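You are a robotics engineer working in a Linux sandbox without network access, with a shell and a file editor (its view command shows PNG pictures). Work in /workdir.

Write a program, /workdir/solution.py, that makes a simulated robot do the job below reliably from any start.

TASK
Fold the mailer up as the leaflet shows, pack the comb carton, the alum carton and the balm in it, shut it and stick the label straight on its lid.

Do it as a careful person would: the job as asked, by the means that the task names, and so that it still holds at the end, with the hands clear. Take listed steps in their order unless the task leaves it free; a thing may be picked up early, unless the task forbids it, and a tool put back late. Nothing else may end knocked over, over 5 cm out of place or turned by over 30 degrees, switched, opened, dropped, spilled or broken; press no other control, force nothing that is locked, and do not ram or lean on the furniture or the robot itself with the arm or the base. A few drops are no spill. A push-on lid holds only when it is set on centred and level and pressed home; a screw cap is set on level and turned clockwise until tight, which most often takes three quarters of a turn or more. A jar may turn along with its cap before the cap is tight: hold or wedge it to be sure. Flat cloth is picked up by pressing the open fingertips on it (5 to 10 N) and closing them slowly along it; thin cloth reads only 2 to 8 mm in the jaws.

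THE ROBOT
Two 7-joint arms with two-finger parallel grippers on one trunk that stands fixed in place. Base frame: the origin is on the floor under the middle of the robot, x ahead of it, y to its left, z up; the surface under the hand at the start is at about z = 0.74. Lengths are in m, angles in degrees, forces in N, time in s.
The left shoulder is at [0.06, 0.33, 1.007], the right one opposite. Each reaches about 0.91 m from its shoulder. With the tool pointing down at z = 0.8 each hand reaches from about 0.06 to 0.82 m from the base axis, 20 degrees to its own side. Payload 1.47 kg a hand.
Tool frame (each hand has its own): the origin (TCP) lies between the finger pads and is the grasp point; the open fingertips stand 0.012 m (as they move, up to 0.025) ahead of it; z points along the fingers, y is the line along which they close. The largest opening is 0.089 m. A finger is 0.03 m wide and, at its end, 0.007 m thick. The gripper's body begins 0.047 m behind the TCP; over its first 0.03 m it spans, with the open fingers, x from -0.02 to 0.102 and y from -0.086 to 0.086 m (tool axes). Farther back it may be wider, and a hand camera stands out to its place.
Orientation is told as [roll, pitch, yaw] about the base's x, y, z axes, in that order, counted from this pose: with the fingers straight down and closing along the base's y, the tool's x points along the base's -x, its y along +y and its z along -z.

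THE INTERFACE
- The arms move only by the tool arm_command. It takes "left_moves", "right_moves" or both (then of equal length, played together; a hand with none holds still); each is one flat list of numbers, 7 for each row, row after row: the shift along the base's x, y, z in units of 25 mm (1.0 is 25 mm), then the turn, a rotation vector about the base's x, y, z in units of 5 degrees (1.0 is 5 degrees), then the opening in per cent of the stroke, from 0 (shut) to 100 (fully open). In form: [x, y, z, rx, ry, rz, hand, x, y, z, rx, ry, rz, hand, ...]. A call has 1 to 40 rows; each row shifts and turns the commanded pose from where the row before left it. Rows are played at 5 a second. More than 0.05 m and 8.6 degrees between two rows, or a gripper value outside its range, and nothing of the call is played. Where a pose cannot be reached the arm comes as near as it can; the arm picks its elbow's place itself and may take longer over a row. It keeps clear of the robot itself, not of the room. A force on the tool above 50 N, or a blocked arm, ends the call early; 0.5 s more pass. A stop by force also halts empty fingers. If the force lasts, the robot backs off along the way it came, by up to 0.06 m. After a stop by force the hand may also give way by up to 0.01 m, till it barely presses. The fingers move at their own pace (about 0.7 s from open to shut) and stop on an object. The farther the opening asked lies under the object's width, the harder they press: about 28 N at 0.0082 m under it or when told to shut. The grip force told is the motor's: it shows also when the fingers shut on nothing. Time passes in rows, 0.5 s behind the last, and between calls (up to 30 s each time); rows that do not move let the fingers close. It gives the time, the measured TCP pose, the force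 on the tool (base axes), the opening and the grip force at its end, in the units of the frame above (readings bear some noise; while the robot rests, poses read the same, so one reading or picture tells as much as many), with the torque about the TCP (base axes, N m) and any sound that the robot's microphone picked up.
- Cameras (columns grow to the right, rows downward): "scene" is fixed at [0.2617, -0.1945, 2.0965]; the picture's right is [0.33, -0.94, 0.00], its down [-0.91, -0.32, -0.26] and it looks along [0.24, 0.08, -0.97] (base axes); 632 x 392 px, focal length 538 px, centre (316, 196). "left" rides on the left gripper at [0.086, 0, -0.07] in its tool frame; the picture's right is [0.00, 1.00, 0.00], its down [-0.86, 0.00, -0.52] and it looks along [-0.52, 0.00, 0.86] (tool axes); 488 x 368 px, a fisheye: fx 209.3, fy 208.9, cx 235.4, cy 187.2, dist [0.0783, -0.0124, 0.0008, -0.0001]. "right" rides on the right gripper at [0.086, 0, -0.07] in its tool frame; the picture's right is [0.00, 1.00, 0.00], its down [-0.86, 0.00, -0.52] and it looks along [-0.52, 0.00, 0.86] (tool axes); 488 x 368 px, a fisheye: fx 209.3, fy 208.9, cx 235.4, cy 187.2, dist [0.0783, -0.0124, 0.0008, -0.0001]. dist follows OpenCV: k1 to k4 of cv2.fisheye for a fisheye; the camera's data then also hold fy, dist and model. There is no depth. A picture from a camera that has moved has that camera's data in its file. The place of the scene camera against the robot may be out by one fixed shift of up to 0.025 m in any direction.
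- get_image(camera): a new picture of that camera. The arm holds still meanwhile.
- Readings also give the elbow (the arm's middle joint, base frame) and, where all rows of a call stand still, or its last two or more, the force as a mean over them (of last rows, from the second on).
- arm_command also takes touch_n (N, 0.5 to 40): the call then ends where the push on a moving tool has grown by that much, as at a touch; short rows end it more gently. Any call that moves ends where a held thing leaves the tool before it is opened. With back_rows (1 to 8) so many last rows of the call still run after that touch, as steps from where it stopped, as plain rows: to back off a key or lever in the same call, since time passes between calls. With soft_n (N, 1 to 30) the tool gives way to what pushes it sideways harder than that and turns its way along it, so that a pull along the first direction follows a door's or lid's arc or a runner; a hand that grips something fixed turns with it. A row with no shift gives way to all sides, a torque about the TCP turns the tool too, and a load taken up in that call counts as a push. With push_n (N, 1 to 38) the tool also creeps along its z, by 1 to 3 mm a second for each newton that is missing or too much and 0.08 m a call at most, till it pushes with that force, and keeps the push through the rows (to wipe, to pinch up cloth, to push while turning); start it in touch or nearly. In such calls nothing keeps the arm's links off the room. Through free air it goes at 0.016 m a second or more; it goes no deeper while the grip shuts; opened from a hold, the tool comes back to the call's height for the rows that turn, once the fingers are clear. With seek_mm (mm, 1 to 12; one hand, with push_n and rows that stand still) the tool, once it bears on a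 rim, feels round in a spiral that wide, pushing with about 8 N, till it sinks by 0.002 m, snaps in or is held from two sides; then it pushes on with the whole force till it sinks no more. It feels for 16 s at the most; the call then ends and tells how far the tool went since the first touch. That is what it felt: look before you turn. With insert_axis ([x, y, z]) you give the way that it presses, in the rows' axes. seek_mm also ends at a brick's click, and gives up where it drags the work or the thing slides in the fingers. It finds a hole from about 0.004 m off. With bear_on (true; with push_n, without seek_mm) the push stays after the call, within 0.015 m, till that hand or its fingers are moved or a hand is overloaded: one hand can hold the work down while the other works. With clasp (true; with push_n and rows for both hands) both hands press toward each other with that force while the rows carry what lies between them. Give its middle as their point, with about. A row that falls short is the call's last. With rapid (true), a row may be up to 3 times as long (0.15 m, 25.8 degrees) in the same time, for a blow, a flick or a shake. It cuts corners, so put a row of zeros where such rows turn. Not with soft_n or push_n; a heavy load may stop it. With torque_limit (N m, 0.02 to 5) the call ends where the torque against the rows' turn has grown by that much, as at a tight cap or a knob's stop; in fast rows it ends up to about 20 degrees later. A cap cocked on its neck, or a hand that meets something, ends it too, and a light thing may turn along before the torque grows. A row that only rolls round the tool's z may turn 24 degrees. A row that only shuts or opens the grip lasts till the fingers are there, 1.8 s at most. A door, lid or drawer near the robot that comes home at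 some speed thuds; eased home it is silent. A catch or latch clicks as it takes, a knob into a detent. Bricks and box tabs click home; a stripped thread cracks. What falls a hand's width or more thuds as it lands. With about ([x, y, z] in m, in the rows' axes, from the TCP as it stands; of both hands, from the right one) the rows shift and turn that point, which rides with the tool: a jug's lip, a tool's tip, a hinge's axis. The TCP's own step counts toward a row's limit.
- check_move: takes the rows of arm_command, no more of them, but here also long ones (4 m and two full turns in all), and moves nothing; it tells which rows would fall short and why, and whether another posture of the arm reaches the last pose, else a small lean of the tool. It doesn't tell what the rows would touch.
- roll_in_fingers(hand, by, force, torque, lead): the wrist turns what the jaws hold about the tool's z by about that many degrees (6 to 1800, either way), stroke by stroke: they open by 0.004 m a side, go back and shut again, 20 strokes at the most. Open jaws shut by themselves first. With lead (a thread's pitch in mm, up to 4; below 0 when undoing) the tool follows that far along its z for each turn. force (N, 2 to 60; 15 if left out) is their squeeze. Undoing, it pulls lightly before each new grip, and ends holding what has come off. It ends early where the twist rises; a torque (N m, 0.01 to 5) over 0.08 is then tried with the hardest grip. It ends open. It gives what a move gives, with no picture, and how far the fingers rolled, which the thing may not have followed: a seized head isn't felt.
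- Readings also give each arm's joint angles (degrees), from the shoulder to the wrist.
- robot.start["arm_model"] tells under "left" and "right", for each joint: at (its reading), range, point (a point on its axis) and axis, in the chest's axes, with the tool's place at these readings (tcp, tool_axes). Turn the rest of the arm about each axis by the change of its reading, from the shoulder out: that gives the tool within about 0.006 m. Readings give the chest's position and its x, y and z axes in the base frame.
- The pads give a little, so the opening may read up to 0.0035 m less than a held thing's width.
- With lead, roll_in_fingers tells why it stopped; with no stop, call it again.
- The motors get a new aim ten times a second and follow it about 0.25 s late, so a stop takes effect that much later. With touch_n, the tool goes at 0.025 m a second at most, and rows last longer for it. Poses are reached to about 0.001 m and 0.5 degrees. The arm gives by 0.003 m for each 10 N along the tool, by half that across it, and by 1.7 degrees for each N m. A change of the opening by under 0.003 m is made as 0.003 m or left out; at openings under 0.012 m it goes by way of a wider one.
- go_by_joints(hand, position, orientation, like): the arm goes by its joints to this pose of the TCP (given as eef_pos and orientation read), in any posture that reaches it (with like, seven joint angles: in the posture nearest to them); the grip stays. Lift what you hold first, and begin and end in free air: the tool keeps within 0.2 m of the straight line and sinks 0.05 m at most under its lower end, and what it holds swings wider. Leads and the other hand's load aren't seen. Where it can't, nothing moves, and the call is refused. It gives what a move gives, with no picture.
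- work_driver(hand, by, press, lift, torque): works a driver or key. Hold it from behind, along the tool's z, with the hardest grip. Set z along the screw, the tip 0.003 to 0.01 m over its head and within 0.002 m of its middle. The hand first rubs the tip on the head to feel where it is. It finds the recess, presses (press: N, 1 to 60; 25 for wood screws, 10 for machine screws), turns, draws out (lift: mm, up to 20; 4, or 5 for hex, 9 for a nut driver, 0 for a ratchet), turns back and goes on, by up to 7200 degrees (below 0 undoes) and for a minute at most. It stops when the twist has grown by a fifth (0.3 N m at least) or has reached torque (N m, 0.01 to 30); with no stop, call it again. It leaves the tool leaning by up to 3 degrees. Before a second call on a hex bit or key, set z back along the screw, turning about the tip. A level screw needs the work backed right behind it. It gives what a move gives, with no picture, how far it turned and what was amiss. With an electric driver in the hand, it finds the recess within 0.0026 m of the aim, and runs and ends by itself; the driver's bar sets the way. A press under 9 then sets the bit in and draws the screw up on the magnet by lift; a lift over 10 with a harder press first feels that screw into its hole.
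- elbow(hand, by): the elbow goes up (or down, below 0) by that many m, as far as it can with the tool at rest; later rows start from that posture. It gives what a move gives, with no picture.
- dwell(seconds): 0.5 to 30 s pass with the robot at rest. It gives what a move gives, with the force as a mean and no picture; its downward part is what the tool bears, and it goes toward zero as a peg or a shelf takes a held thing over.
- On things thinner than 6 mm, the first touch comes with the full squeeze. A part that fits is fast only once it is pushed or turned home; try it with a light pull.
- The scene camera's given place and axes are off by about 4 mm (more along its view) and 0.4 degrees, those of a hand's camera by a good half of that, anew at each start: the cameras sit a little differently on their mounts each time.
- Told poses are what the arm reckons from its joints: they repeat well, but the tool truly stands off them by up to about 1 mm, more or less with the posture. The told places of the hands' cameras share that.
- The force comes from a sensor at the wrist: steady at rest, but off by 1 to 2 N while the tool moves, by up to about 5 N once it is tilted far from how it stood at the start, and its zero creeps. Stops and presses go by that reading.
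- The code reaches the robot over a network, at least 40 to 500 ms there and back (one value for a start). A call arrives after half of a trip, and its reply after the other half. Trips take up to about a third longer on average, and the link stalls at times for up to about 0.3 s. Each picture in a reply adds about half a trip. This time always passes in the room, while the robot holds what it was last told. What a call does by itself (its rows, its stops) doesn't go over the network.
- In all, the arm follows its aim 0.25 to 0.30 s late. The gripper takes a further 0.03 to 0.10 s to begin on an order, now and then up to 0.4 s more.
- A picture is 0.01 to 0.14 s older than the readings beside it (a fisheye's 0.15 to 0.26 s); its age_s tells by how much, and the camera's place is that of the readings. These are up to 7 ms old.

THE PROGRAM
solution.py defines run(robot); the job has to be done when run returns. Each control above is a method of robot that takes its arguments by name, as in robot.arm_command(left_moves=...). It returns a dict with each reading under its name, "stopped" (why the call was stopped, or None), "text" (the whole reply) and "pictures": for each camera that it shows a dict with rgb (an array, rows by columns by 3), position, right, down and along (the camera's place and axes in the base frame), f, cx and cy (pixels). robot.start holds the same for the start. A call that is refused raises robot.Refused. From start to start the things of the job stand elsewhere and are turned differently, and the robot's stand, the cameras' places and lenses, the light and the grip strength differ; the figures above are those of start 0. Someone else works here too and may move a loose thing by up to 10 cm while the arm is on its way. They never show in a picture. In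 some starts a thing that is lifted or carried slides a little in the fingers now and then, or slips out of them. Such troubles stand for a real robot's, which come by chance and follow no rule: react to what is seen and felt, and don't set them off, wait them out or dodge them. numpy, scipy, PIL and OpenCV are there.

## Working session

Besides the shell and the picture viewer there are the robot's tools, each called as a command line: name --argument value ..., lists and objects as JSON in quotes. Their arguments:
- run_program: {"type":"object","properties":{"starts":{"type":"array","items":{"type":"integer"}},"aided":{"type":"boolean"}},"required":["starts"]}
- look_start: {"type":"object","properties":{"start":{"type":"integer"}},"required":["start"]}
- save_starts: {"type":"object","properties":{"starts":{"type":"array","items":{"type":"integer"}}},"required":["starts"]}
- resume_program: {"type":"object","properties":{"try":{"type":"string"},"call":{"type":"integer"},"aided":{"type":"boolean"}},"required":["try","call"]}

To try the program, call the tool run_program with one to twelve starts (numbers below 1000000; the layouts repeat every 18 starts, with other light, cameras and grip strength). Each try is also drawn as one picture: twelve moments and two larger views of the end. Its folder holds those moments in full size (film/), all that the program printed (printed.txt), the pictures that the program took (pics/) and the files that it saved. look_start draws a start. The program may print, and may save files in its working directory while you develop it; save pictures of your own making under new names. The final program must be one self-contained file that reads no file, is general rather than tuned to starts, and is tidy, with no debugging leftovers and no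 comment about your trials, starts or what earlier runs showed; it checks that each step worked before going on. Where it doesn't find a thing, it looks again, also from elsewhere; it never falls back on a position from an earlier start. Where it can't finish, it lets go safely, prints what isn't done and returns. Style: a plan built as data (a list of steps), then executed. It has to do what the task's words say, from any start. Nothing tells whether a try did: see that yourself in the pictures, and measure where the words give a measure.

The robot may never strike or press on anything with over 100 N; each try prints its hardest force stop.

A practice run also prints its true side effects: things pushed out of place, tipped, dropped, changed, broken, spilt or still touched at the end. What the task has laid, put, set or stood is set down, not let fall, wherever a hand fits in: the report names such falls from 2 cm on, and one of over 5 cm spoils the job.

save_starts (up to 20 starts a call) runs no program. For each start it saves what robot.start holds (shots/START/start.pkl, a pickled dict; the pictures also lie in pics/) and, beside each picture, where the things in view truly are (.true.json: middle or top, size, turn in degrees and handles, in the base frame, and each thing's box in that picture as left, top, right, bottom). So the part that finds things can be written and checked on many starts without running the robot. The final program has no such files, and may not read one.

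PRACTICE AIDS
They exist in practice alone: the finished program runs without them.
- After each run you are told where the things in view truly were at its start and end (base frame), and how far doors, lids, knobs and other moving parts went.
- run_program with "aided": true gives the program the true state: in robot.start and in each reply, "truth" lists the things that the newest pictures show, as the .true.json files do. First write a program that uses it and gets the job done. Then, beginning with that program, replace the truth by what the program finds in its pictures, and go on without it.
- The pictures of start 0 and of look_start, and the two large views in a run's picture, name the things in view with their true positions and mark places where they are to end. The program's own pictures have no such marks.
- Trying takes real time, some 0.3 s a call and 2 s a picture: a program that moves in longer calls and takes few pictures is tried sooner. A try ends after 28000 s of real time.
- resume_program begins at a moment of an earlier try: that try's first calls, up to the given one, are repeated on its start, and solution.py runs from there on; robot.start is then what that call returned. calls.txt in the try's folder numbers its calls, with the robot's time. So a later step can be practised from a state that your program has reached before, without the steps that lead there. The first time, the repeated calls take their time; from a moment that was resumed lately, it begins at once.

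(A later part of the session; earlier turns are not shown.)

```bash
cd /workdir/dev; cat src/p7_fold.py src/p8_pack.py
```

```text
# ---------------------------------------------------------------- folding the tray
#
# Card springs back by almost half of its fold, so each panel is bent well past upright.

def trace(job, hand, pose_at, angles, **options):
    """Take a hand through the poses, given in the mailer's frame, for these fold angles."""
    box = job.box
    hand.go(*(box(pose_at(angle)) for angle in angles), **options)


def start_back_wall(job):
    """Bend the lid up a little by the friction of a pad against the cut edge of its wing."""
    hand, crease = job.hands[RIGHT], Crease((0, FLOOR_V, CARD / 2), Y)
    spot, out = np.array([90, 180.6, 0]), heading(70.3)
    R = leaning(5, out, np.cross(out, Z))    # the other finger stays above the card
    pad = (0, 35 * np.sign(R[:, 1] @ out), 0)
    beside = tips_at(spot + 8 * out + 2 * Z, R, 70, pad)
    if job.mailer.get("back", 0) > 9:
        return
    job.press_down(LEFT, -25, -2, 0, 25)
    job.fly(RIGHT, job.box(beside.plus(45 * Z)))
    job.look()
    box, angles = job.box, (0, 10, 25, 42, 60)
    hand.go(box(beside))
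    hand.push(6, -Z)
    for _ in range(4):
        hand.push(10, box.R @ -out)
        if hand.force @ box.R @ out > 7.5 and (box.local(hand.tips(pad)) - spot) @ out < 2:
            break
    for a, b in zip(angles, angles[1:]):
        rise = box.R @ (crease.swing(b, spot) - crease.swing(a, spot))
        hand.push(8, box.R @ rot(crease.axis, (a + b) / 2) @ -out, hand.aim.plus(rise), step=4)
    hand.ease_off(box.R @ (35 * out - 5 * Z))
    hand.shift(30 * Z)
    job.look("back")
    need(job.mailer["back"] > 9, "the back wall stayed flat")


def fold_back_wall(job):
    hand, crease = job.hands[RIGHT], Crease((50, FLOOR_V, CARD / 2), Y)

    def behind_lid(angle):
        spot = crease.at(angle, ramp(angle, (90, 168), (125, 110)),
                         ramp(angle, (0, 30), (40, 26), (88, 1.5)))
        return tips_at(spot, leaning(38, X, Y), 0, (-15, ramp(angle, (90, -7), (105, 7)), 0))

    first = np.clip(job.mailer["back"] - 6, 14, 30)
    job.fly(RIGHT, job.box(behind_lid(first).plus(55 * X)))
    if job.mailer["back"] < 34:
        if job.hands[LEFT].holds is None:
            job.press_down(LEFT, -25, -2, 0, 25)
        trace(job, hand, behind_lid, [*span(first, 76), 76, *span(76, 30, 10)])
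        job.expect({"back": 37})
    job.press_down(LEFT, -190, 0, 52, 25)
    job.look()
    trace(job, hand, behind_lid, [*span(30, 143), 143, *span(143, 55, 10)])
    hand.shift(job.box.R @ (65, 0, 20))
    job.expect({"back": 66})
    job.stand_off(RIGHT)
    job.look("back")
    need(job.mailer["back"] > 57, "the back wall sprang back")


def start_front_wall(job):
    """Tip the mailer back by its lid, get a finger under the front wall and scoop that up."""
    hand, holder = job.hands[RIGHT], job.hands[LEFT]
    front, back = Crease((32, -FLOOR_V, CARD / 2), -Y), Crease((-30, FLOOR_V, CARD / 2), Y)

    def scooping(spot, w=26):
        return tips_at(spot, leaning(ramp(spot[2], (30, 45), (55, 32)), -Y, X), w, (0, w / 2, 0))

    def on_lid(angle):
        R = leaning(12, -X, -X)
        return tips_at(back.at(angle, 185, -CARD / 2), R, 0, leading_corner(R, 0, -back.inward(angle)))

    if job.mailer.get("front", 0) > 30:
        return
    job.stand_off(*SIDES)
    job.look("back", "front")
    upright = job.mailer["back"]
    job.fly(RIGHT, job.box(scooping((32, -124, 7), 50)))
    job.fly(LEFT, job.box(on_lid(upright + 8)))
    trace(job, holder, on_lid, span(upright + 8, upright - 12, 2))
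    pk('tipped')
    hand.go(job.box(scooping((32, -88, 7), 50)), step=8)
    trace(job, holder, on_lid, span(upright - 12, upright + 8, 2))
    job.press_down(LEFT, -35, 8, 0, 25, look=False)
    job.expect({"front": 15})
    job.look("front")
    need(job.mailer["front"] > 8, "the finger did not get under the front wall")
    trace(job, hand, lambda angle: scooping(front.at(angle, ramp(angle, (20, 47), (60, 57)))),
          [*span(15, 105, 10), 105, *span(105, 60, 15)])
    hand.shift(job.box.R @ (0, -65, 0))
    job.expect({"front": 55})
    job.stand_off(RIGHT)
    job.look("front")
    need(job.mailer["front"] > 30, "the front wall stayed flat")


def fold_front_wall(job):
    hand, crease = job.hands[RIGHT], Crease((32, -FLOOR_V, CARD / 2), -Y)

    def shoving(angle):
        lean = ramp(angle, (30, 52), (45, 50), (90, 22), (140, 8))
        R = tool((0.2, -sin(lean), cos(lean)), X)
        return tips_at(crease.at(angle, 57.5), R, 0, leading_corner(R, 0, crease.inward(angle)))

    job.press_down(LEFT, -160, 0, 64, 25)
    first = job.mailer["front"] - 12
    job.fly(RIGHT, job.box(shoving(first).plus((0, -30, 10))))
    job.look()
    trace(job, hand, shoving, [*span(first, 155), 155, *span(155, 70, 10)])
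    hand.shift(job.box.R @ (0, -15, 70))
    job.expect({"front": 76})
    job.stand_off(RIGHT)
    job.look("front")
    need(job.mailer["front"] > 66, "the front wall sprang back")


def sweep_ear(job, s, ear, behind_ear, away, last):
    """Turn an ear in with the flat of the shut fingers, coming from its outer face."""
    hand = job.hands[s]
    job.fly(s, job.box(behind_ear(-25).plus((s * 54, away, 50))))
    job.look()
    hand.go(job.box(behind_ear(-25).plus((s * 4, away, 0))))
    trace(job, hand, behind_ear, [*span(-25, last, 10), last, *span(last, last / 2, 15)])
    hand.shift(job.box.R @ (s * 40, 0, 60))
    job.expect({ear: 82})
    job.look(ear)
    need(job.mailer[ear] > 58, "the ear sprang back")


def fold_back_ear(job, s):
    wall = Crease((s * 80, FLOOR_V, CARD / 2), Y)

    def behind_ear(angle):
        lean = ramp(angle, (0, job.mailer["back"] - 2), (30, 63))
        height = ramp(angle, (-20, 34), (30, 26), (90, 17), (140, 16), (170, 17))
        crease = Crease(wall.at(lean, height, 0), s * X, wall.inward(lean))
        return blade(slanted(s, 38, ramp(angle, (40, 0), (90, 12)), -s * X),
                     crease.at(angle, ramp(angle, (90, 29), (150, 25))), crease.inward(angle))

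    job.stand_off(s)
    job.press_down(-s, -s * 35, 6, 36, 20)    # the spread knuckles keep both walls from following
    job.look("back", "front")
    sweep_ear(job, s, ("back ear", s), behind_ear, 10, 160)


def fold_front_ear(job, s):
    crease = Crease((s * 80, -FLOOR_V, 27), s * X, Y)

    def behind_ear(angle):
        return blade(slanted(s, 35, 0, -s * X), crease.at(angle, 29), crease.inward(angle))

    job.grip_front_wall(-s, 52)
    sweep_ear(job, s, ("front ear", s), behind_ear, -10, 172)


def rolling(s, angle):
    """The hand's pose while the inner wall points at this angle: 0 flat, 90 up, 270 home."""
    lean = ramp(angle, (120, 40), (180, 20), (215, 10), (240, 0))
    R = rot(Y, s * lean) @ tool((0, -ramp(angle, (60, 0), (140, 0.2)), 1), Y)
    outer = np.sign(R[0, 1]) * s
    if angle <= 90:
        slack = max(0, 35 * np.tan(np.radians(40 - angle)))
        spot = Crease((s * 83.2, -15, CARD / 2), s * X).at(angle, 100, CARD / 2 + slack)
        return tips_at(spot, R, 0, (0, -7 * outer, 0))
    spot = Crease((s * 79.7, -15, 67), s * X).at(angle, ramp(angle, (90, 34.5), (150, 47)), 5)
    w = ramp(angle, (90, 0), (140, 48))
    if angle >= 180:
        w = (ramp(angle, (225, 84.7), (245, 88)) - s * spot[0]) / cos(lean)
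    spot += Z * ramp(angle, (245, 0), (262, 5))
    spot -= R[:, 2] * ramp(angle, (60, 0), (140, 3))
    return tips_at(spot, R, w, (0, -outer * (w / 2 + ramp(angle, (150, 7), (170, 0))), 0))


def raise_side(job, s):
    """Get a finger under a flat side, while the other hand tilts the mailer, and raise it."""
    hand, holder = job.hands[s], job.hands[-s]
    pivot, tilt, first = (85, 22, 52) if job.mailer.get(("outer", -s), 0) > 45 else (218, 11, 35)
    edge, R, level = Crease((-s * pivot, 0, 0), s * X), rolling(s, 0).R, holder.aim
    end = edge.swing(tilt, np.array([s * 219, -15, 0]))

    def under(out, up):
        return job.box(tips_at(end + (s * out, 0, up), R, 0, (0, -7 * s * np.sign(R[0, 1]), 0)))

    job.fly(s, under(40, 10))
    trace(job, holder, lambda angle: edge.carry(angle, job.box.relative(level)), span(0, tilt))
    hand.go(under(20, -40), under(-12, -42))
    job.rig.move({hand: [job.box(rolling(s, first))], holder: [level]}, step=8)
    job.expect({("outer", s): 50})
    for a, b in ((first, 140), (140, 185)):
        trace(job, hand, lambda angle: rolling(s, angle), [*span(a, b, 8), b])


def catch_side(job, s):
    """Take a side that has sprung back half way between the fingers, and raise it."""
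    hand, crease = job.hands[s], Crease((s * 83.2, 0, CARD / 2), s * X)
    first = job.mailer["outer", s] - 96
    pose = job.box(crease.carry(first, rolling(s, 175)))
    job.fly(s, pose.plus(-50 * pose.R[:, 2]))
    trace(job, hand, lambda angle: crease.carry(angle, rolling(s, 175)), span(first, 0))


def roll_side(job, s):
    """Raise a side wall over the ears, roll its inner half down and lock its tab."""
    hand, outer = job.hands[s], job.mailer.get(("outer", s), 0)
    locked = {("outer", s): 89.5, ("top", s): 86, ("inner", s): 94, ("front ear", s): 89,
              ("back ear", s): 89, "front": 90}
    if outer > 70:
        return job.expect(locked)
    job.stand_off(s)
    job.grip_front_wall(-s, 38 if job.mailer.get(("outer", -s), 0) > 45 else 52)
    (catch_side if outer > 28 else raise_side)(job, s)
    job.expect({("top", s): 55, ("inner", s): 50})
    for a, b, step in ((185, 245, 8), (245, 268, 3)):
        trace(job, hand, lambda angle: rolling(s, angle), [*span(a, b, step), b])
    for _ in range(3):    # the tab drags on the floor; rising fingers help it along
        hand.grip(0)
        hand.shift(4 * Z, step=1)
        pinched = hand.pose.w
        tr('pinched', pinched)
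        hand.grip(pinched + 4)
        hand.shift(-9 * Z, step=3)
        if pinched < 12:
            break
    hand.go(*[hand.aim.opened(30)] * 2, hand.aim.opened(30).plus(60 * Z))
    need(pinched < 16, "the inner wall stuck on the floor")
    hand.go(*(job.box(tips_at((s * 80, -10, z), tool((0, -0.1, 1), Y))) for z in (85, 85, 70)))
    hand.bear(10)
    hand.shift(40 * Z)
    job.expect(locked)
    job.stand_off(s)
    job.look(("outer", s))
    need(job.mailer["outer", s] > 70, "the side wall did not lock")
    job.expect(locked)


def stand_back_wall(job):
    hand, crease = job.hands[RIGHT], Crease((50, FLOOR_V, CARD / 2), Y)

    def behind_lid(angle):
        spot = crease.at(angle, 170, CARD / 2 + 25 * cos(angle))
        return tips_at(spot, slanted(RIGHT, 38, 0, Y), 0, (-15, 0, 0))

    job.stand_off(RIGHT)
    job.grip_front_wall(LEFT, 38)
    first = job.mailer["back"] - 6
    job.fly(RIGHT, job.box(behind_lid(first).plus(70 * X)))
    trace(job, hand, behind_lid, [*span(first, 96), 96, *span(96, 70)])
    hand.shift(job.box.R @ (90, 0, 0))
    job.expect({"back": 90})
    job.stand_off(*SIDES)
    job.look("back")
    need(job.mailer["back"] > 85, "the back wall sprang back")


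# ---------------------------------------------------------------- packing

CARRY_HEIGHT = 42.0    # of the fingertips, for a good on its way over the table


def best_grasp(job, good, leans):
    """The left hand's best pose for taking a good by its long sides, and the room that it lacks.

    A positive lean takes the wrist toward the side that the camera is on.
    """
    hand, frame, options = job.hands[LEFT], job.goods[good], []
    things = np.vstack([MAILER.points(job.mailer),
                        *(other.top(job.goods[other]) for other in job.goods if other != good)])
    things = np.vstack([things[things[:, 2] > TABLE + 5], [0, 0, 0]])
    for lean in leans:
        for angle in range(0, 360, 30) if good == BALM else (frame.yaw, frame.yaw + 180):
            pose = tips_at(frame.origin + max(8, 4 + 15 * sin(abs(lean))) * Z,
                           leaning(lean, heading(angle), heading(angle)), good.width + 18)
            body = pose.p + np.array([(112, 0, -60), (0, 70, -60), (0, -70, -60)]) @ pose.R.T
            lack = max(0, -clearance(pose, things))
            cost = (2 * lack + hand.arm.posture(pose)[0] + np.linalg.norm(between(hand.aim, pose)[1]) / 100
                    + max(0, 10 - job.room.grid.at(job.room.clear, body).min()) / 2)
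            options.append((cost, pose, lack))
    return min(options, key=lambda option: option[0])[1:]


def pick_up(job, good, leans):
    hand = job.hands[LEFT]
    grasp, lack = best_grasp(job, good, leans)
    for _ in range(5):
        job.fly(LEFT, grasp.plus(62 * Z))
        job.photograph(LEFT)
        if good not in job.sight_goods():
            job.goods[good] = seek(job, good)
        grasp, lack = best_grasp(job, good, leans)
        if not hand.strayed_from(grasp.plus(62 * Z), 20, 15):
            break
    else:
        raise Trouble(f"the {good.name} does not lie still")
    need(lack < 6, f"there is no room for the fingers beside the {good.name}")
    hand.go(grasp.plus(40 * Z), grasp.plus(15 * Z))
    hand.go(grasp, touch_n=10)
    need(not hand.strayed_from(grasp, 4), f"the fingers did not get down beside the {good.name}")
    hand.go(grasp.opened(good.width + 2).plus(Z))
    hand.grip(0)
    need(abs(hand.pose.w - good.width + 1.5) < 4, f"the fingers missed the {good.name}")
    hand.carries = hand.aim
    hand.shift((CARRY_HEIGHT - GOOD_HEIGHT / 2) * Z)


def set_down(hand, pose):
    """Lower a good to the pose, or until it stands on something, and let go of it."""
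    hand.go(pose.plus(20 * Z), step=18)
    hand.go(pose, touch_n=8)
    need(hand.pose.w > 10, "the load slipped from the fingers")
    hand.carries = None
    hand.grip(hand.pose.w + 7)


def seek(job, good):
    """Look for a good from several places above the table."""
    for x, y, twist in ((460, 330, 0), (430, 300, -110), (560, 150, 60), (400, 430, 90)):
        job.fly(LEFT, tips_at((x, y, TABLE + 250), tool(Z, heading(twist))))
        frame = find_good(good, job.photograph(), job.room)
        if frame:
            return frame
    raise Trouble(f"the {good.name} is nowhere to be seen")


def set_aside(job, good, aside):
    """Move a good to the nearest free spot that lies some way `aside`, as that map tells."""
    hand, room, xy = job.hands[LEFT], job.room, job.room.grid.xy
    pick_up(job, good, (10, -25))
    start = job.goods[good].origin[:2]
    margin = np.min([aside - 20, room.clear - 110, room.inside - 25] + [
        np.linalg.norm(xy - frame.origin[:2], axis=2) - other.length / 2 - 35
        for other, frame in job.goods.items() if other != good], 0) - good.length / 2
    reach = np.linalg.norm(xy - hand.arm.shoulder[:2], axis=2)
    cost = (np.linalg.norm(xy - start, axis=2)
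            + 20 * ((-margin).clip(0) + (abs(reach - 440) - 130).clip(0)))
    shift = np.array([*(xy.reshape(-1, 2)[cost.argmin()] - start), 0])
    hand.shift(shift, step=25)
    set_down(hand, hand.carries.plus(shift - Z))
    job.goods[good] = Frame(*(start + shift[:2]), job.goods[good].yaw)
    hand.shift(70 * Z)


def lies_in_box(job, good):
    """Whether the latest pictures show the good's colour within the box."""
    spots = job.box.point([[(u, v, 25) for u in range(-70, 71, 2)] for v in range(-38, 39, 2)])
    area = 4 * max(view.sample(good.colour, view.project(spots)).sum() for view in job.views)
    tr('inbox', good.name, round(area / good.length / good.width, 2))
    return area > 0.15 * good.length * good.width


def pack(job, good):
    """Set a good down in the box: the comb on its floor, the others on the comb."""
    hand, lengthwise = job.hands[LEFT], good == COMB
    lean, (u, v, z) = 0 if lengthwise else 15, good.place
    R, lane = (tool(Z, -X), -30) if lengthwise else (leaning(lean, -Y, -Y), -15)

    def at(*point):
        return job.box(tips_at(point, R, good.width)).opened(0)

    if good.name in job.lifted and good not in job.sight_goods() and lies_in_box(job, good):
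        del job.goods[good]
        return
    if best_grasp(job, good, [lean])[1] > 3:
        set_aside(job, good, job.room.grid.distance_from([at_places(job.place, FOR_THE_REST.room)]))
    if lengthwise:
        job.press_wall(RIGHT, "side")    # the hand's knuckles will lean on the lid
    else:
        job.stand_off(RIGHT)
    pick_up(job, good, [lean])
    job.lifted.add(good.name)
    hand.shift(job.box.R @ (min(0, -260 - job.box.local(hand.aim.p)[0]), 0, 0))
    hand.go(*hand.crossing(at(-260, lane, CARRY_HEIGHT)), at(-250, lane, 60))
    job.look()
    way_in = [at(-170, lane, 90), at(u, lane, 90), at(u, v, 84), at(u, v + 3 * lengthwise, 60)]
    hand.go(*way_in, step=18)
    set_down(hand, at(u, v + 3 * lengthwise, z))
    hand.go(*(pose.opened(hand.aim.w) for pose in way_in[:0:-1]), step=20)
    job.photograph(LEFT)
    need(lies_in_box(job, good), f"the {good.name} is not in the box")
    del job.goods[good]
```

```bash
cd /workdir/dev; cat src/p9_close.py src/pz_plan.py; cat mk; cat brief; cat last; cat sheet; cat dv.py; cat ed.py
```

```text
# ---------------------------------------------------------------- shutting and labelling

def crease_flap(job):
    """Grip the flap from the left and roll the wrist about its crease."""
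    hand, crease = job.hands[LEFT], Crease((-54, FLOOR_V, 150.1), Z, -Y)

    def on_flap(angle, w=0.0, out=0.0):
        return tips_at(crease.at(angle, 40, 0) - out * X, tool(-X, -crease.along(angle)), w)

    job.stand_off(LEFT)
    job.press_wall(RIGHT, "side")
    aside = job.box(tips_at((-200, 0, 230), leaning(30, -X, -X), 40))
    job.fly(LEFT, aside)
    hand.go(job.box(on_flap(0, 40, 96)), job.box(on_flap(0, 40)))
    hand.grip(0)
    need(1 < hand.pose.w < 5, "the fingers missed the flap")
    trace(job, hand, on_flap, [*span(0, 128, 8), 128, *span(128, 70, 8)])
    hand.grip(40)
    hand.go(job.box(on_flap(70, 40, 96)), aside.opened(0))
    job.expect({"flap": 66})
    job.look("flap")
    need(job.mailer["flap"] > 50, "the flap sprang back")


def crease_wing(job, s):
    """Sweep a wing forward, then pinch it flat against the lid."""
    hand, R = job.hands[s], slanted(s, 38, 0, -s * X)
    crease = Crease((s * 72.2, FLOOR_V, 106), s * X, -Y)

    def behind_wing(angle):
        if angle <= 60:
            return blade(R, crease.at(angle, ramp(angle, (0, 48), (60, 41))) - 2 * Z, crease.inward(angle))
        spot = crease.at(angle, ramp(angle, (60, 40), (110, 36), (150, 30)))
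        finger = ramp(angle, (60, 7), (100, 0))
        w = max(0, ramp(angle, (150, 48), (180, 45)) - spot[1] - finger)
        return tips_at(spot, R, w, (15, -np.sign(R[1, 1]) * (w / 2 + finger), 0))

    job.stand_off(s)
    job.press_wall(-s, "front")
    job.fly(s, job.box(behind_wing(-20).plus((s * 70, 8, 30))))
    job.look()
    hand.go(job.box(behind_wing(-20).plus(8 * Y)))
    trace(job, hand, behind_wing, [*span(-20, 60, 10), 60, 61, 61, *span(61, 175, 8), 175])
    hand.grip(0)
    pinched = hand.pose.w
    tr('wing', pinched)
    trace(job, hand, behind_wing, span(170, 66, 12))
    hand.shift(job.box.R @ (s * 70, 0, 30))
    need(5 < pinched < 13, "the wing did not come to lie on the lid")
    job.expect({("wing", s): 102})


def shut_lid(job):
    """Bring the lid down between the open fingers, the front one keeping the flap bent in."""
    hand, lid = job.hands[RIGHT], Crease((10, 42, 65.5), Z, -Y)

    def astride(angle, bend=124):
        flap = Crease(lid.at(angle, 83.5, 0), lid.along(angle), lid.inward(angle))
        lean, normal = ramp(angle, (0, -18), (58, 18)), lid.inward(angle)
        across, w = np.array([0, cos(lean), sin(lean)]), 36 + ramp(bend, (90, 12), (122, 0))
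        reach = 38 if bend <= 110 else min(
            40, (lid.at(angle, 0) - flap.at(bend, 0) - 36 * across) @ normal / (flap.along(bend) @ normal))
        return tips_at(flap.at(bend, reach) + across * w / 2, leaning(lean, -Y, X), w)

    def on_lid(angle):
        lean = ramp(angle, (60, 18), (80, 0))
        return tips_at(lid.at(angle, 42) - 33 * np.array([0, cos(lean), sin(lean)]),
                       leaning(lean, -Y, X), 66)

    job.stand_off(RIGHT)
    job.press_wall(LEFT, "side")
    job.fly(RIGHT, job.box(astride(0, 60).plus(25 * Z)))
    job.look()
    trace(job, hand, lambda bend: astride(0, bend), [*span(60, 124), 124])
    trace(job, hand, astride, [*span(0, 59, 3), 59])
    trace(job, hand, on_lid, [60, 61, 61, *span(61, 90, 3), 90])
    hand.shift(25 * Z, step=5)
    hand.go(job.box(tips_at((0, -25, 90), tool(Z, X))))
    dab(job, hand, (0, -25), tool(Z, X), 10)
    job.expect({"lid": 91, "flap": 88})
    job.stand_off(*SIDES)
    job.look("lid")
    need(job.mailer["lid"] > 80, "the lid sprang open")


def dab(job, hand, spot, R, force):
    """Press once on the lid with the shut fingers."""
    hand.go(*(job.box(tips_at((*spot, LID_TOP + z), R)) for z in (16, 0)), step=12)
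    hand.bear(force)
    hand.shift(20 * Z)


LABEL_U = 19.0                       # where the label's middle goes on the lid
PINCH = np.array([25.0, -18.0, 0])   # where the fingertips hold it, in its own frame


def pinching(back, z, tilt, swing, w=0.0):
    """A pose for holding the label by its right end, one finger above it and one below."""
    return tips_at(PINCH + back * heading(-swing) + z * Z,
                   rot(Z, -swing) @ leaning(90 - tilt, X, -Y), w)


def take_label(job):
    """Pinch the label's overhang and draw it off the feeder."""
    hand = job.hands[RIGHT]

    def at(back, z, tilt, swing):
        return job.feeder(pinching(back, z, tilt, swing, 22))

    def strain(grasp):
        return max(3, *(hand.arm.posture(at(back, 78, *grasp))[0] for back in (0, 35)))

    for _ in range(3):
        tilt, swing = min(((20, 0), (8, 0), (20, 15), (20, 30), (20, 45)), key=strain)
        job.fly(RIGHT, at(85, 140, 60, swing))
        job.feeder = find_feeder(job.photograph(RIGHT), *job.feeder.origin[:2], 110) or seek_feeder(job)
        if not hand.strayed_from(at(85, 140, 60, swing), 20, 10):
            break
    tr('label grasp', tilt, swing)
    hand.go(at(35, 83, tilt, swing), at(23, 78, tilt, swing))
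    hand.go(at(0, 76.5, tilt, swing), step=10)
    hand.grip(0)
    taken = hand.aim
    hand.shift(job.feeder.R @ (0, -15, 5), step=3)
    hand.shift(job.feeder.R @ (0, -25, 10), step=5)
    hand.shift(50 * Z)
    hand.carries = taken


def label_place(job):
    return Frame(*job.box.point(LABEL_U * X)[:2], job.box.yaw)


def label_on_lid(job):
    """The label's frame, if the latest pictures show it lying on the lid."""
    return find_label(job.views, label_place(job), 36, 45, z=LID_TOP)


def lay_label(job):
    """Lay the label's far end on the lid, press it there and let go."""
    hand, presser, R = job.hands[RIGHT], job.hands[LEFT], leaning(11, -X, -Y)
    if not hand.carries:
        if "label" in job.lifted and label_on_lid(job):
            return
        take_label(job)
    job.lifted.add("label")
    swing = -bearing(-job.feeder.relative(hand.carries).R[:, 2])
    out, above = -heading(-swing), label_place(job)
    job.fly(RIGHT, above(pinching(0, LID_TOP + 60, 25, swing)))
    job.fly(LEFT, job.box(tips_at((-30, -20, 190), leaning(30, -X, -Y))))
    job.look()
    drooping = Shape({"label": Panel(LABEL_OUTLINE, None, out, out @ PINCH + 5)}, 0.1, 3)
    held = find_label(job.views[:1], above, 15, 30, drooping, z=LID_TOP + 60, label=-27)
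    hand.carries = None
    need(held, "the label is not in the fingers")
    tr('held', _r(above.local(held.origin), 1), round(held.yaw - above.yaw, 1))

    def at(ahead, z):
        return label_place(job)(held.relative(above(pinching(-ahead, LID_TOP + z, 25, swing))))

    hand.go(at(8, 38), at(8, 38), step=10)
    hand.go(at(8, 32), at(3.5, 22), at(0.5, 11.5), step=3)
    presser.go(job.box(tips_at((-2, 0, 90), R)))
    presser.go(job.box(tips_at((-2, 0, LID_TOP + 3), R)), step=6)
    presser.bear(6)
    hand.go(*[hand.aim.plus(2 * Z).opened(6)] * 3)
    hand.shift(job.box.R @ (-30 * out + 2 * Z), step=3)
    hand.shift(job.box.R @ (60, 0, 50))
    presser.shift(20 * Z)


def press_label(job):
    """Press the whole label down, and see that it lies straight."""
    job.stand_off(RIGHT)
    if job.box.local(job.hands[LEFT].tips())[2] > 120:
        job.fly(LEFT, job.box(tips_at((0, 0, 100), tool(Z, -Y))))
    for u, v in ((0, 0), (17, 0), (31, 8), (31, -8), (-31, 0)):
        dab(job, job.hands[LEFT], (LABEL_U + u, v), tool(Z, -Y), 6)
    job.stand_off(LEFT)
    job.look()
    label = label_on_lid(job)
    need(label, "the label is not on the lid")
    tr('stuck', _r(job.box.local(label.origin), 1), round(label.yaw - job.box.yaw, 1))
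    need(abs(wrap(label.yaw - job.box.yaw)) < 8, "the label lies askew")


# ---------------------------------------------------------------- the plan

class Step(NamedTuple):
    aim: str
    action: Callable
    arguments: tuple = ()
    panels: tuple = ()    # those whose fold has to be looked at anew if the step fails


PLAN = [
    Step("find the mailer, the goods and the label", survey),
    Step("lay the mailer square to the robot", bring_to, (FOR_BACK_WALL,)),
    Step("start the back wall's crease", start_back_wall, (), ("back",)),
    Step("fold the back wall up", fold_back_wall, (), ("back",)),
    Step("make room for the front wall", bring_to, (FOR_FRONT_WALL,)),
    Step("start the front wall's crease", start_front_wall, (), ("back", "front")),
    Step("fold the front wall up", fold_front_wall, (), ("front",)),
    Step("make room for the sides", bring_to, (FOR_THE_REST,)),
    Step("turn the right back ear in", fold_back_ear, (RIGHT,), (("back ear", RIGHT),)),
    Step("turn the right front ear in", fold_front_ear, (RIGHT,), (("front ear", RIGHT),)),
    Step("turn the left back ear in", fold_back_ear, (LEFT,), (("back ear", LEFT),)),
    Step("turn the left front ear in", fold_front_ear, (LEFT,), (("front ear", LEFT),)),
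    Step("roll and lock the left side", roll_side, (LEFT,), (("outer", LEFT),)),
    Step("roll and lock the right side", roll_side, (RIGHT,), (("outer", RIGHT),)),
    Step("stand the back wall upright", stand_back_wall, (), ("back",)),
    Step("pack the comb carton", pack, (COMB,)),
    Step("pack the alum carton", pack, (ALUM,)),
    Step("pack the balm", pack, (BALM,)),
    Step("crease the tuck flap", crease_flap, (), ("flap",)),
    Step("turn the left wing in", crease_wing, (LEFT,)),
    Step("turn the right wing in", crease_wing, (RIGHT,)),
    Step("shut the lid", shut_lid, (), ("lid",)),
    Step("lay the label on the lid", lay_label),
    Step("press the label down", press_label),
]
ATTEMPTS = 4


def put_back(job):
    """Set a good that is still in the fingers down where it was taken."""
    hand = job.hands[LEFT]
    if hand.carries and hand.pose.w > 10:
        job.fly(LEFT, hand.carries.plus(40 * Z))
        set_down(hand, hand.carries)
    hand.carries = None


def get_clear(job, panels):
    """Let go of everything, lift both hands and look, as far as all that can be done."""
    with suppress(Trouble):
        put_back(job)
    for hand in job.hands.values():
        with suppress(Trouble):
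            if not hand.holds and hand.tips()[2] < TABLE + 200:
                hand.withdraw(60)
    if job.mailer:
        for side in SIDES:
            with suppress(Trouble):
                job.stand_off(side)
        with suppress(Trouble):
            job.look(*panels)


def carry_out(job, step):
    for _ in range(ATTEMPTS):
        try:
            step.action(job, *step.arguments)
            return True
        except Trouble as trouble:
            print(f"Trying to {step.aim}: {trouble}.")
            get_clear(job, step.panels)
    return False


def run(robot):
    job = Job(robot)
    for index, step in enumerate(PLAN):
        if not carry_out(job, step):
            print("Not done: " + "; ".join(left.aim for left in PLAN[index:]) + ".")
            return
    print("The mailer is folded, packed, shut and labelled.")
#!/usr/bin/env python
"""mk final | mk [run=NNN first=i] [last=j] [tries=n] [verb=1]"""
import sys,glob,pickle,zlib,base64,py_compile
src=''.join(open(f).read() for f in sorted(glob.glob('/workdir/dev/src/p*.py')))
if sys.argv[1:]!=['final']:
    o=dict(a.split('=') for a in sys.argv[1:]); first=int(o.get('first',0)); n=0; st=None
    if 'run' in o:
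        d=glob.glob(f'/workdir/runs/{o["run"]}*')[0]; n,S=pickle.load(open(glob.glob(d+'/**/dev.pkl',recursive=True)[0],'rb'))['states'][first]; st=base64.b64encode(zlib.compress(pickle.dumps(S))).decode()
        print('resume',d.split('/')[-1],n)
    src+=f'\nOFFSET={n}; FIRST={first}; LAST={o.get("last")}; VERB={o.get("verb",0)}; STATE={st!r}\n'+(f'ATTEMPTS={o["tries"]}\n' if 'tries' in o else '')+open('/workdir/dev/wrap.py').read()
    if 'exp' in o: src+='\n'+open('/workdir/dev/'+o['exp']).read()
open('/workdir/solution.py','w').write(src); py_compile.compile('/workdir/solution.py',doraise=True)
#!/bin/bash
for d in /workdir/runs/$1*; do s=${d##*start}; echo "# $(basename $d) L$((s%18))"; grep "PRINT\|FAILED\|END\|^wall \|Error\|stuck\|thud" $d/log.txt | sed 's/PRINT Trying to //' | cut -c1-${2:-150}; done
#!/bin/bash
# last N [width]: logs of the newest N runs
for d in $(ls -d /workdir/runs/* | tail -${1:-1}); do echo "# $(basename $d)"; cut -c1-${2:-220} $(find $d -name log.txt); done
#!/usr/bin/env python
import cv2,glob,numpy as np,sys
n=int(sys.argv[1]); cols=int(sys.argv[2]); pat=sys.argv[3] if len(sys.argv)>3 else '*t'; sc=float(sys.argv[4]) if len(sys.argv)>4 else 1
d=sorted(glob.glob('/workdir/runs/*'))[-1]; f=sorted(glob.glob(f'{d}/pics/{pat}.png'))[-n:]; print([x.split('/')[-1] for x in f])
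I=[cv2.resize(cv2.imread(x),(int(488*sc),int(368*sc)),interpolation=cv2.INTER_CUBIC) for x in f]; I+=[I[0]*0]*(-len(I)%cols)
cv2.imwrite('/tmp/a.png',np.vstack([np.hstack(I[i:i+cols]) for i in range(0,len(I),cols)]))
"""offline: load the program's parts"""
import glob,json,pickle,time,sys
for _f in sorted(glob.glob('/workdir/dev/src/p*.py')): exec(compile(open(_f).read(),_f,'exec'))
def loadpic(path):
    c=json.load(open(path.replace('.png','.json'))); c['rgb']=cv2.imread(path)[:,:,::-1].copy(); return c
def truths(s):
    T={}
    for c in ('scene','left','right'):
        for t in json.load(open(f'/workdir/shots/{s}/pics/000_{c}.true.json'))['things']: T[t['name']]=t
    return T
def draw(view,state,shape=None,sc=2,image='card',reach=3):
    shape=shape or MAILER; im=cv2.resize(view.rgb.clip(0,255).astype(np.uint8),None,fx=sc,fy=sc,interpolation=cv2.INTER_CUBIC)
    rim,P,_,_=shape.contour(state,view); e=find_edges(shape,state,view,reach,image); ok=set(e.rim)
    for i,p in zip(rim,view.project(P)): cv2.circle(im,tuple(((p+.5)*sc-.5).round().astype(int).tolist()),1,(0,255,0) if i in ok else (255,0,0),-1)
    return im
def save(rgb,p='/tmp/a.png'): cv2.imwrite(p,np.ascontiguousarray(rgb[:,:,::-1]))
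def tile(I,cols):
    I=list(I); I+=[I[0]*0]*(-len(I)%cols); return np.vstack([np.hstack(I[i:i+cols]) for i in range(0,len(I),cols)])
def looks(run):
    d=glob.glob(f'/workdir/runs/{run}*')[0]; L=pickle.load(open(d+'/dev.pkl','rb'))['looks']; J={}
    for f in sorted(glob.glob(d+'/pics/*t.json')): J.setdefault(tuple(np.round(1000*np.array(json.load(open(f))['position']),1)),[]).append(f)
    for l in L:
        V=[]
        for e,n in zip(l['eyes'],('left','right')):
            c=Camera.__new__(Camera); c.__dict__.update(l['cameras'][n]); F=J[tuple(np.round(e,1))]; f=F[min(l.setdefault('k',0),len(F)-1)] if len(F)==1 else min(F,key=lambda f:abs(_callof(d,f)-l['n']))
            V.append(View(loadpic(f.replace('.json','.png')),c))
        yield l,V
def _callof(d,f,_c={}):
    if d not in _c:
        N=[int(x.split()[0]) for x in open(d+'/calls.txt') if 'get_image' in x]; P=sorted(x for x in glob.glob(d+'/pics/*.json') if not x.split('/')[-1].startswith('000') and 'true' not in x); _c[d]=dict(zip(P[::-1],N[::-1]))
    return _c[d].get(f,0)
_N={'front':'mailer front wall','back':'mailer back wall','lid':'mailer lid','flap':'mailer tuck flap'}
for _s,_w in ((-1,'left'),(1,'right')):
    for _k,_n in (('front ear','front ear'),('back ear','back ear'),('wing','lid wing'),('outer','outer wall'),('top','wall top'),('inner','inner wall')): _N[_k,_s]=f'mailer {_w} {_n}'
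def true_of(l,k): t=l['T'].get(_N[k]); return t and round(t['now'])
def sub(p,*pairs):
    s=open('/workdir/dev/src/'+p).read()
    for a,b in zip(pairs[::2],pairs[1::2]):
        assert s.count(a)>=1,(p,a); s=s.replace(a,b)
    open('/workdir/dev/src/'+p,'w').write(s)
def cut(p,a,b,new):
    s=open('/workdir/dev/src/'+p).read(); i=s.index(a); j=s.index(b,i) if b else len(s)
    open('/workdir/dev/src/'+p,'w').write(s[:i]+new+s[j:])
```

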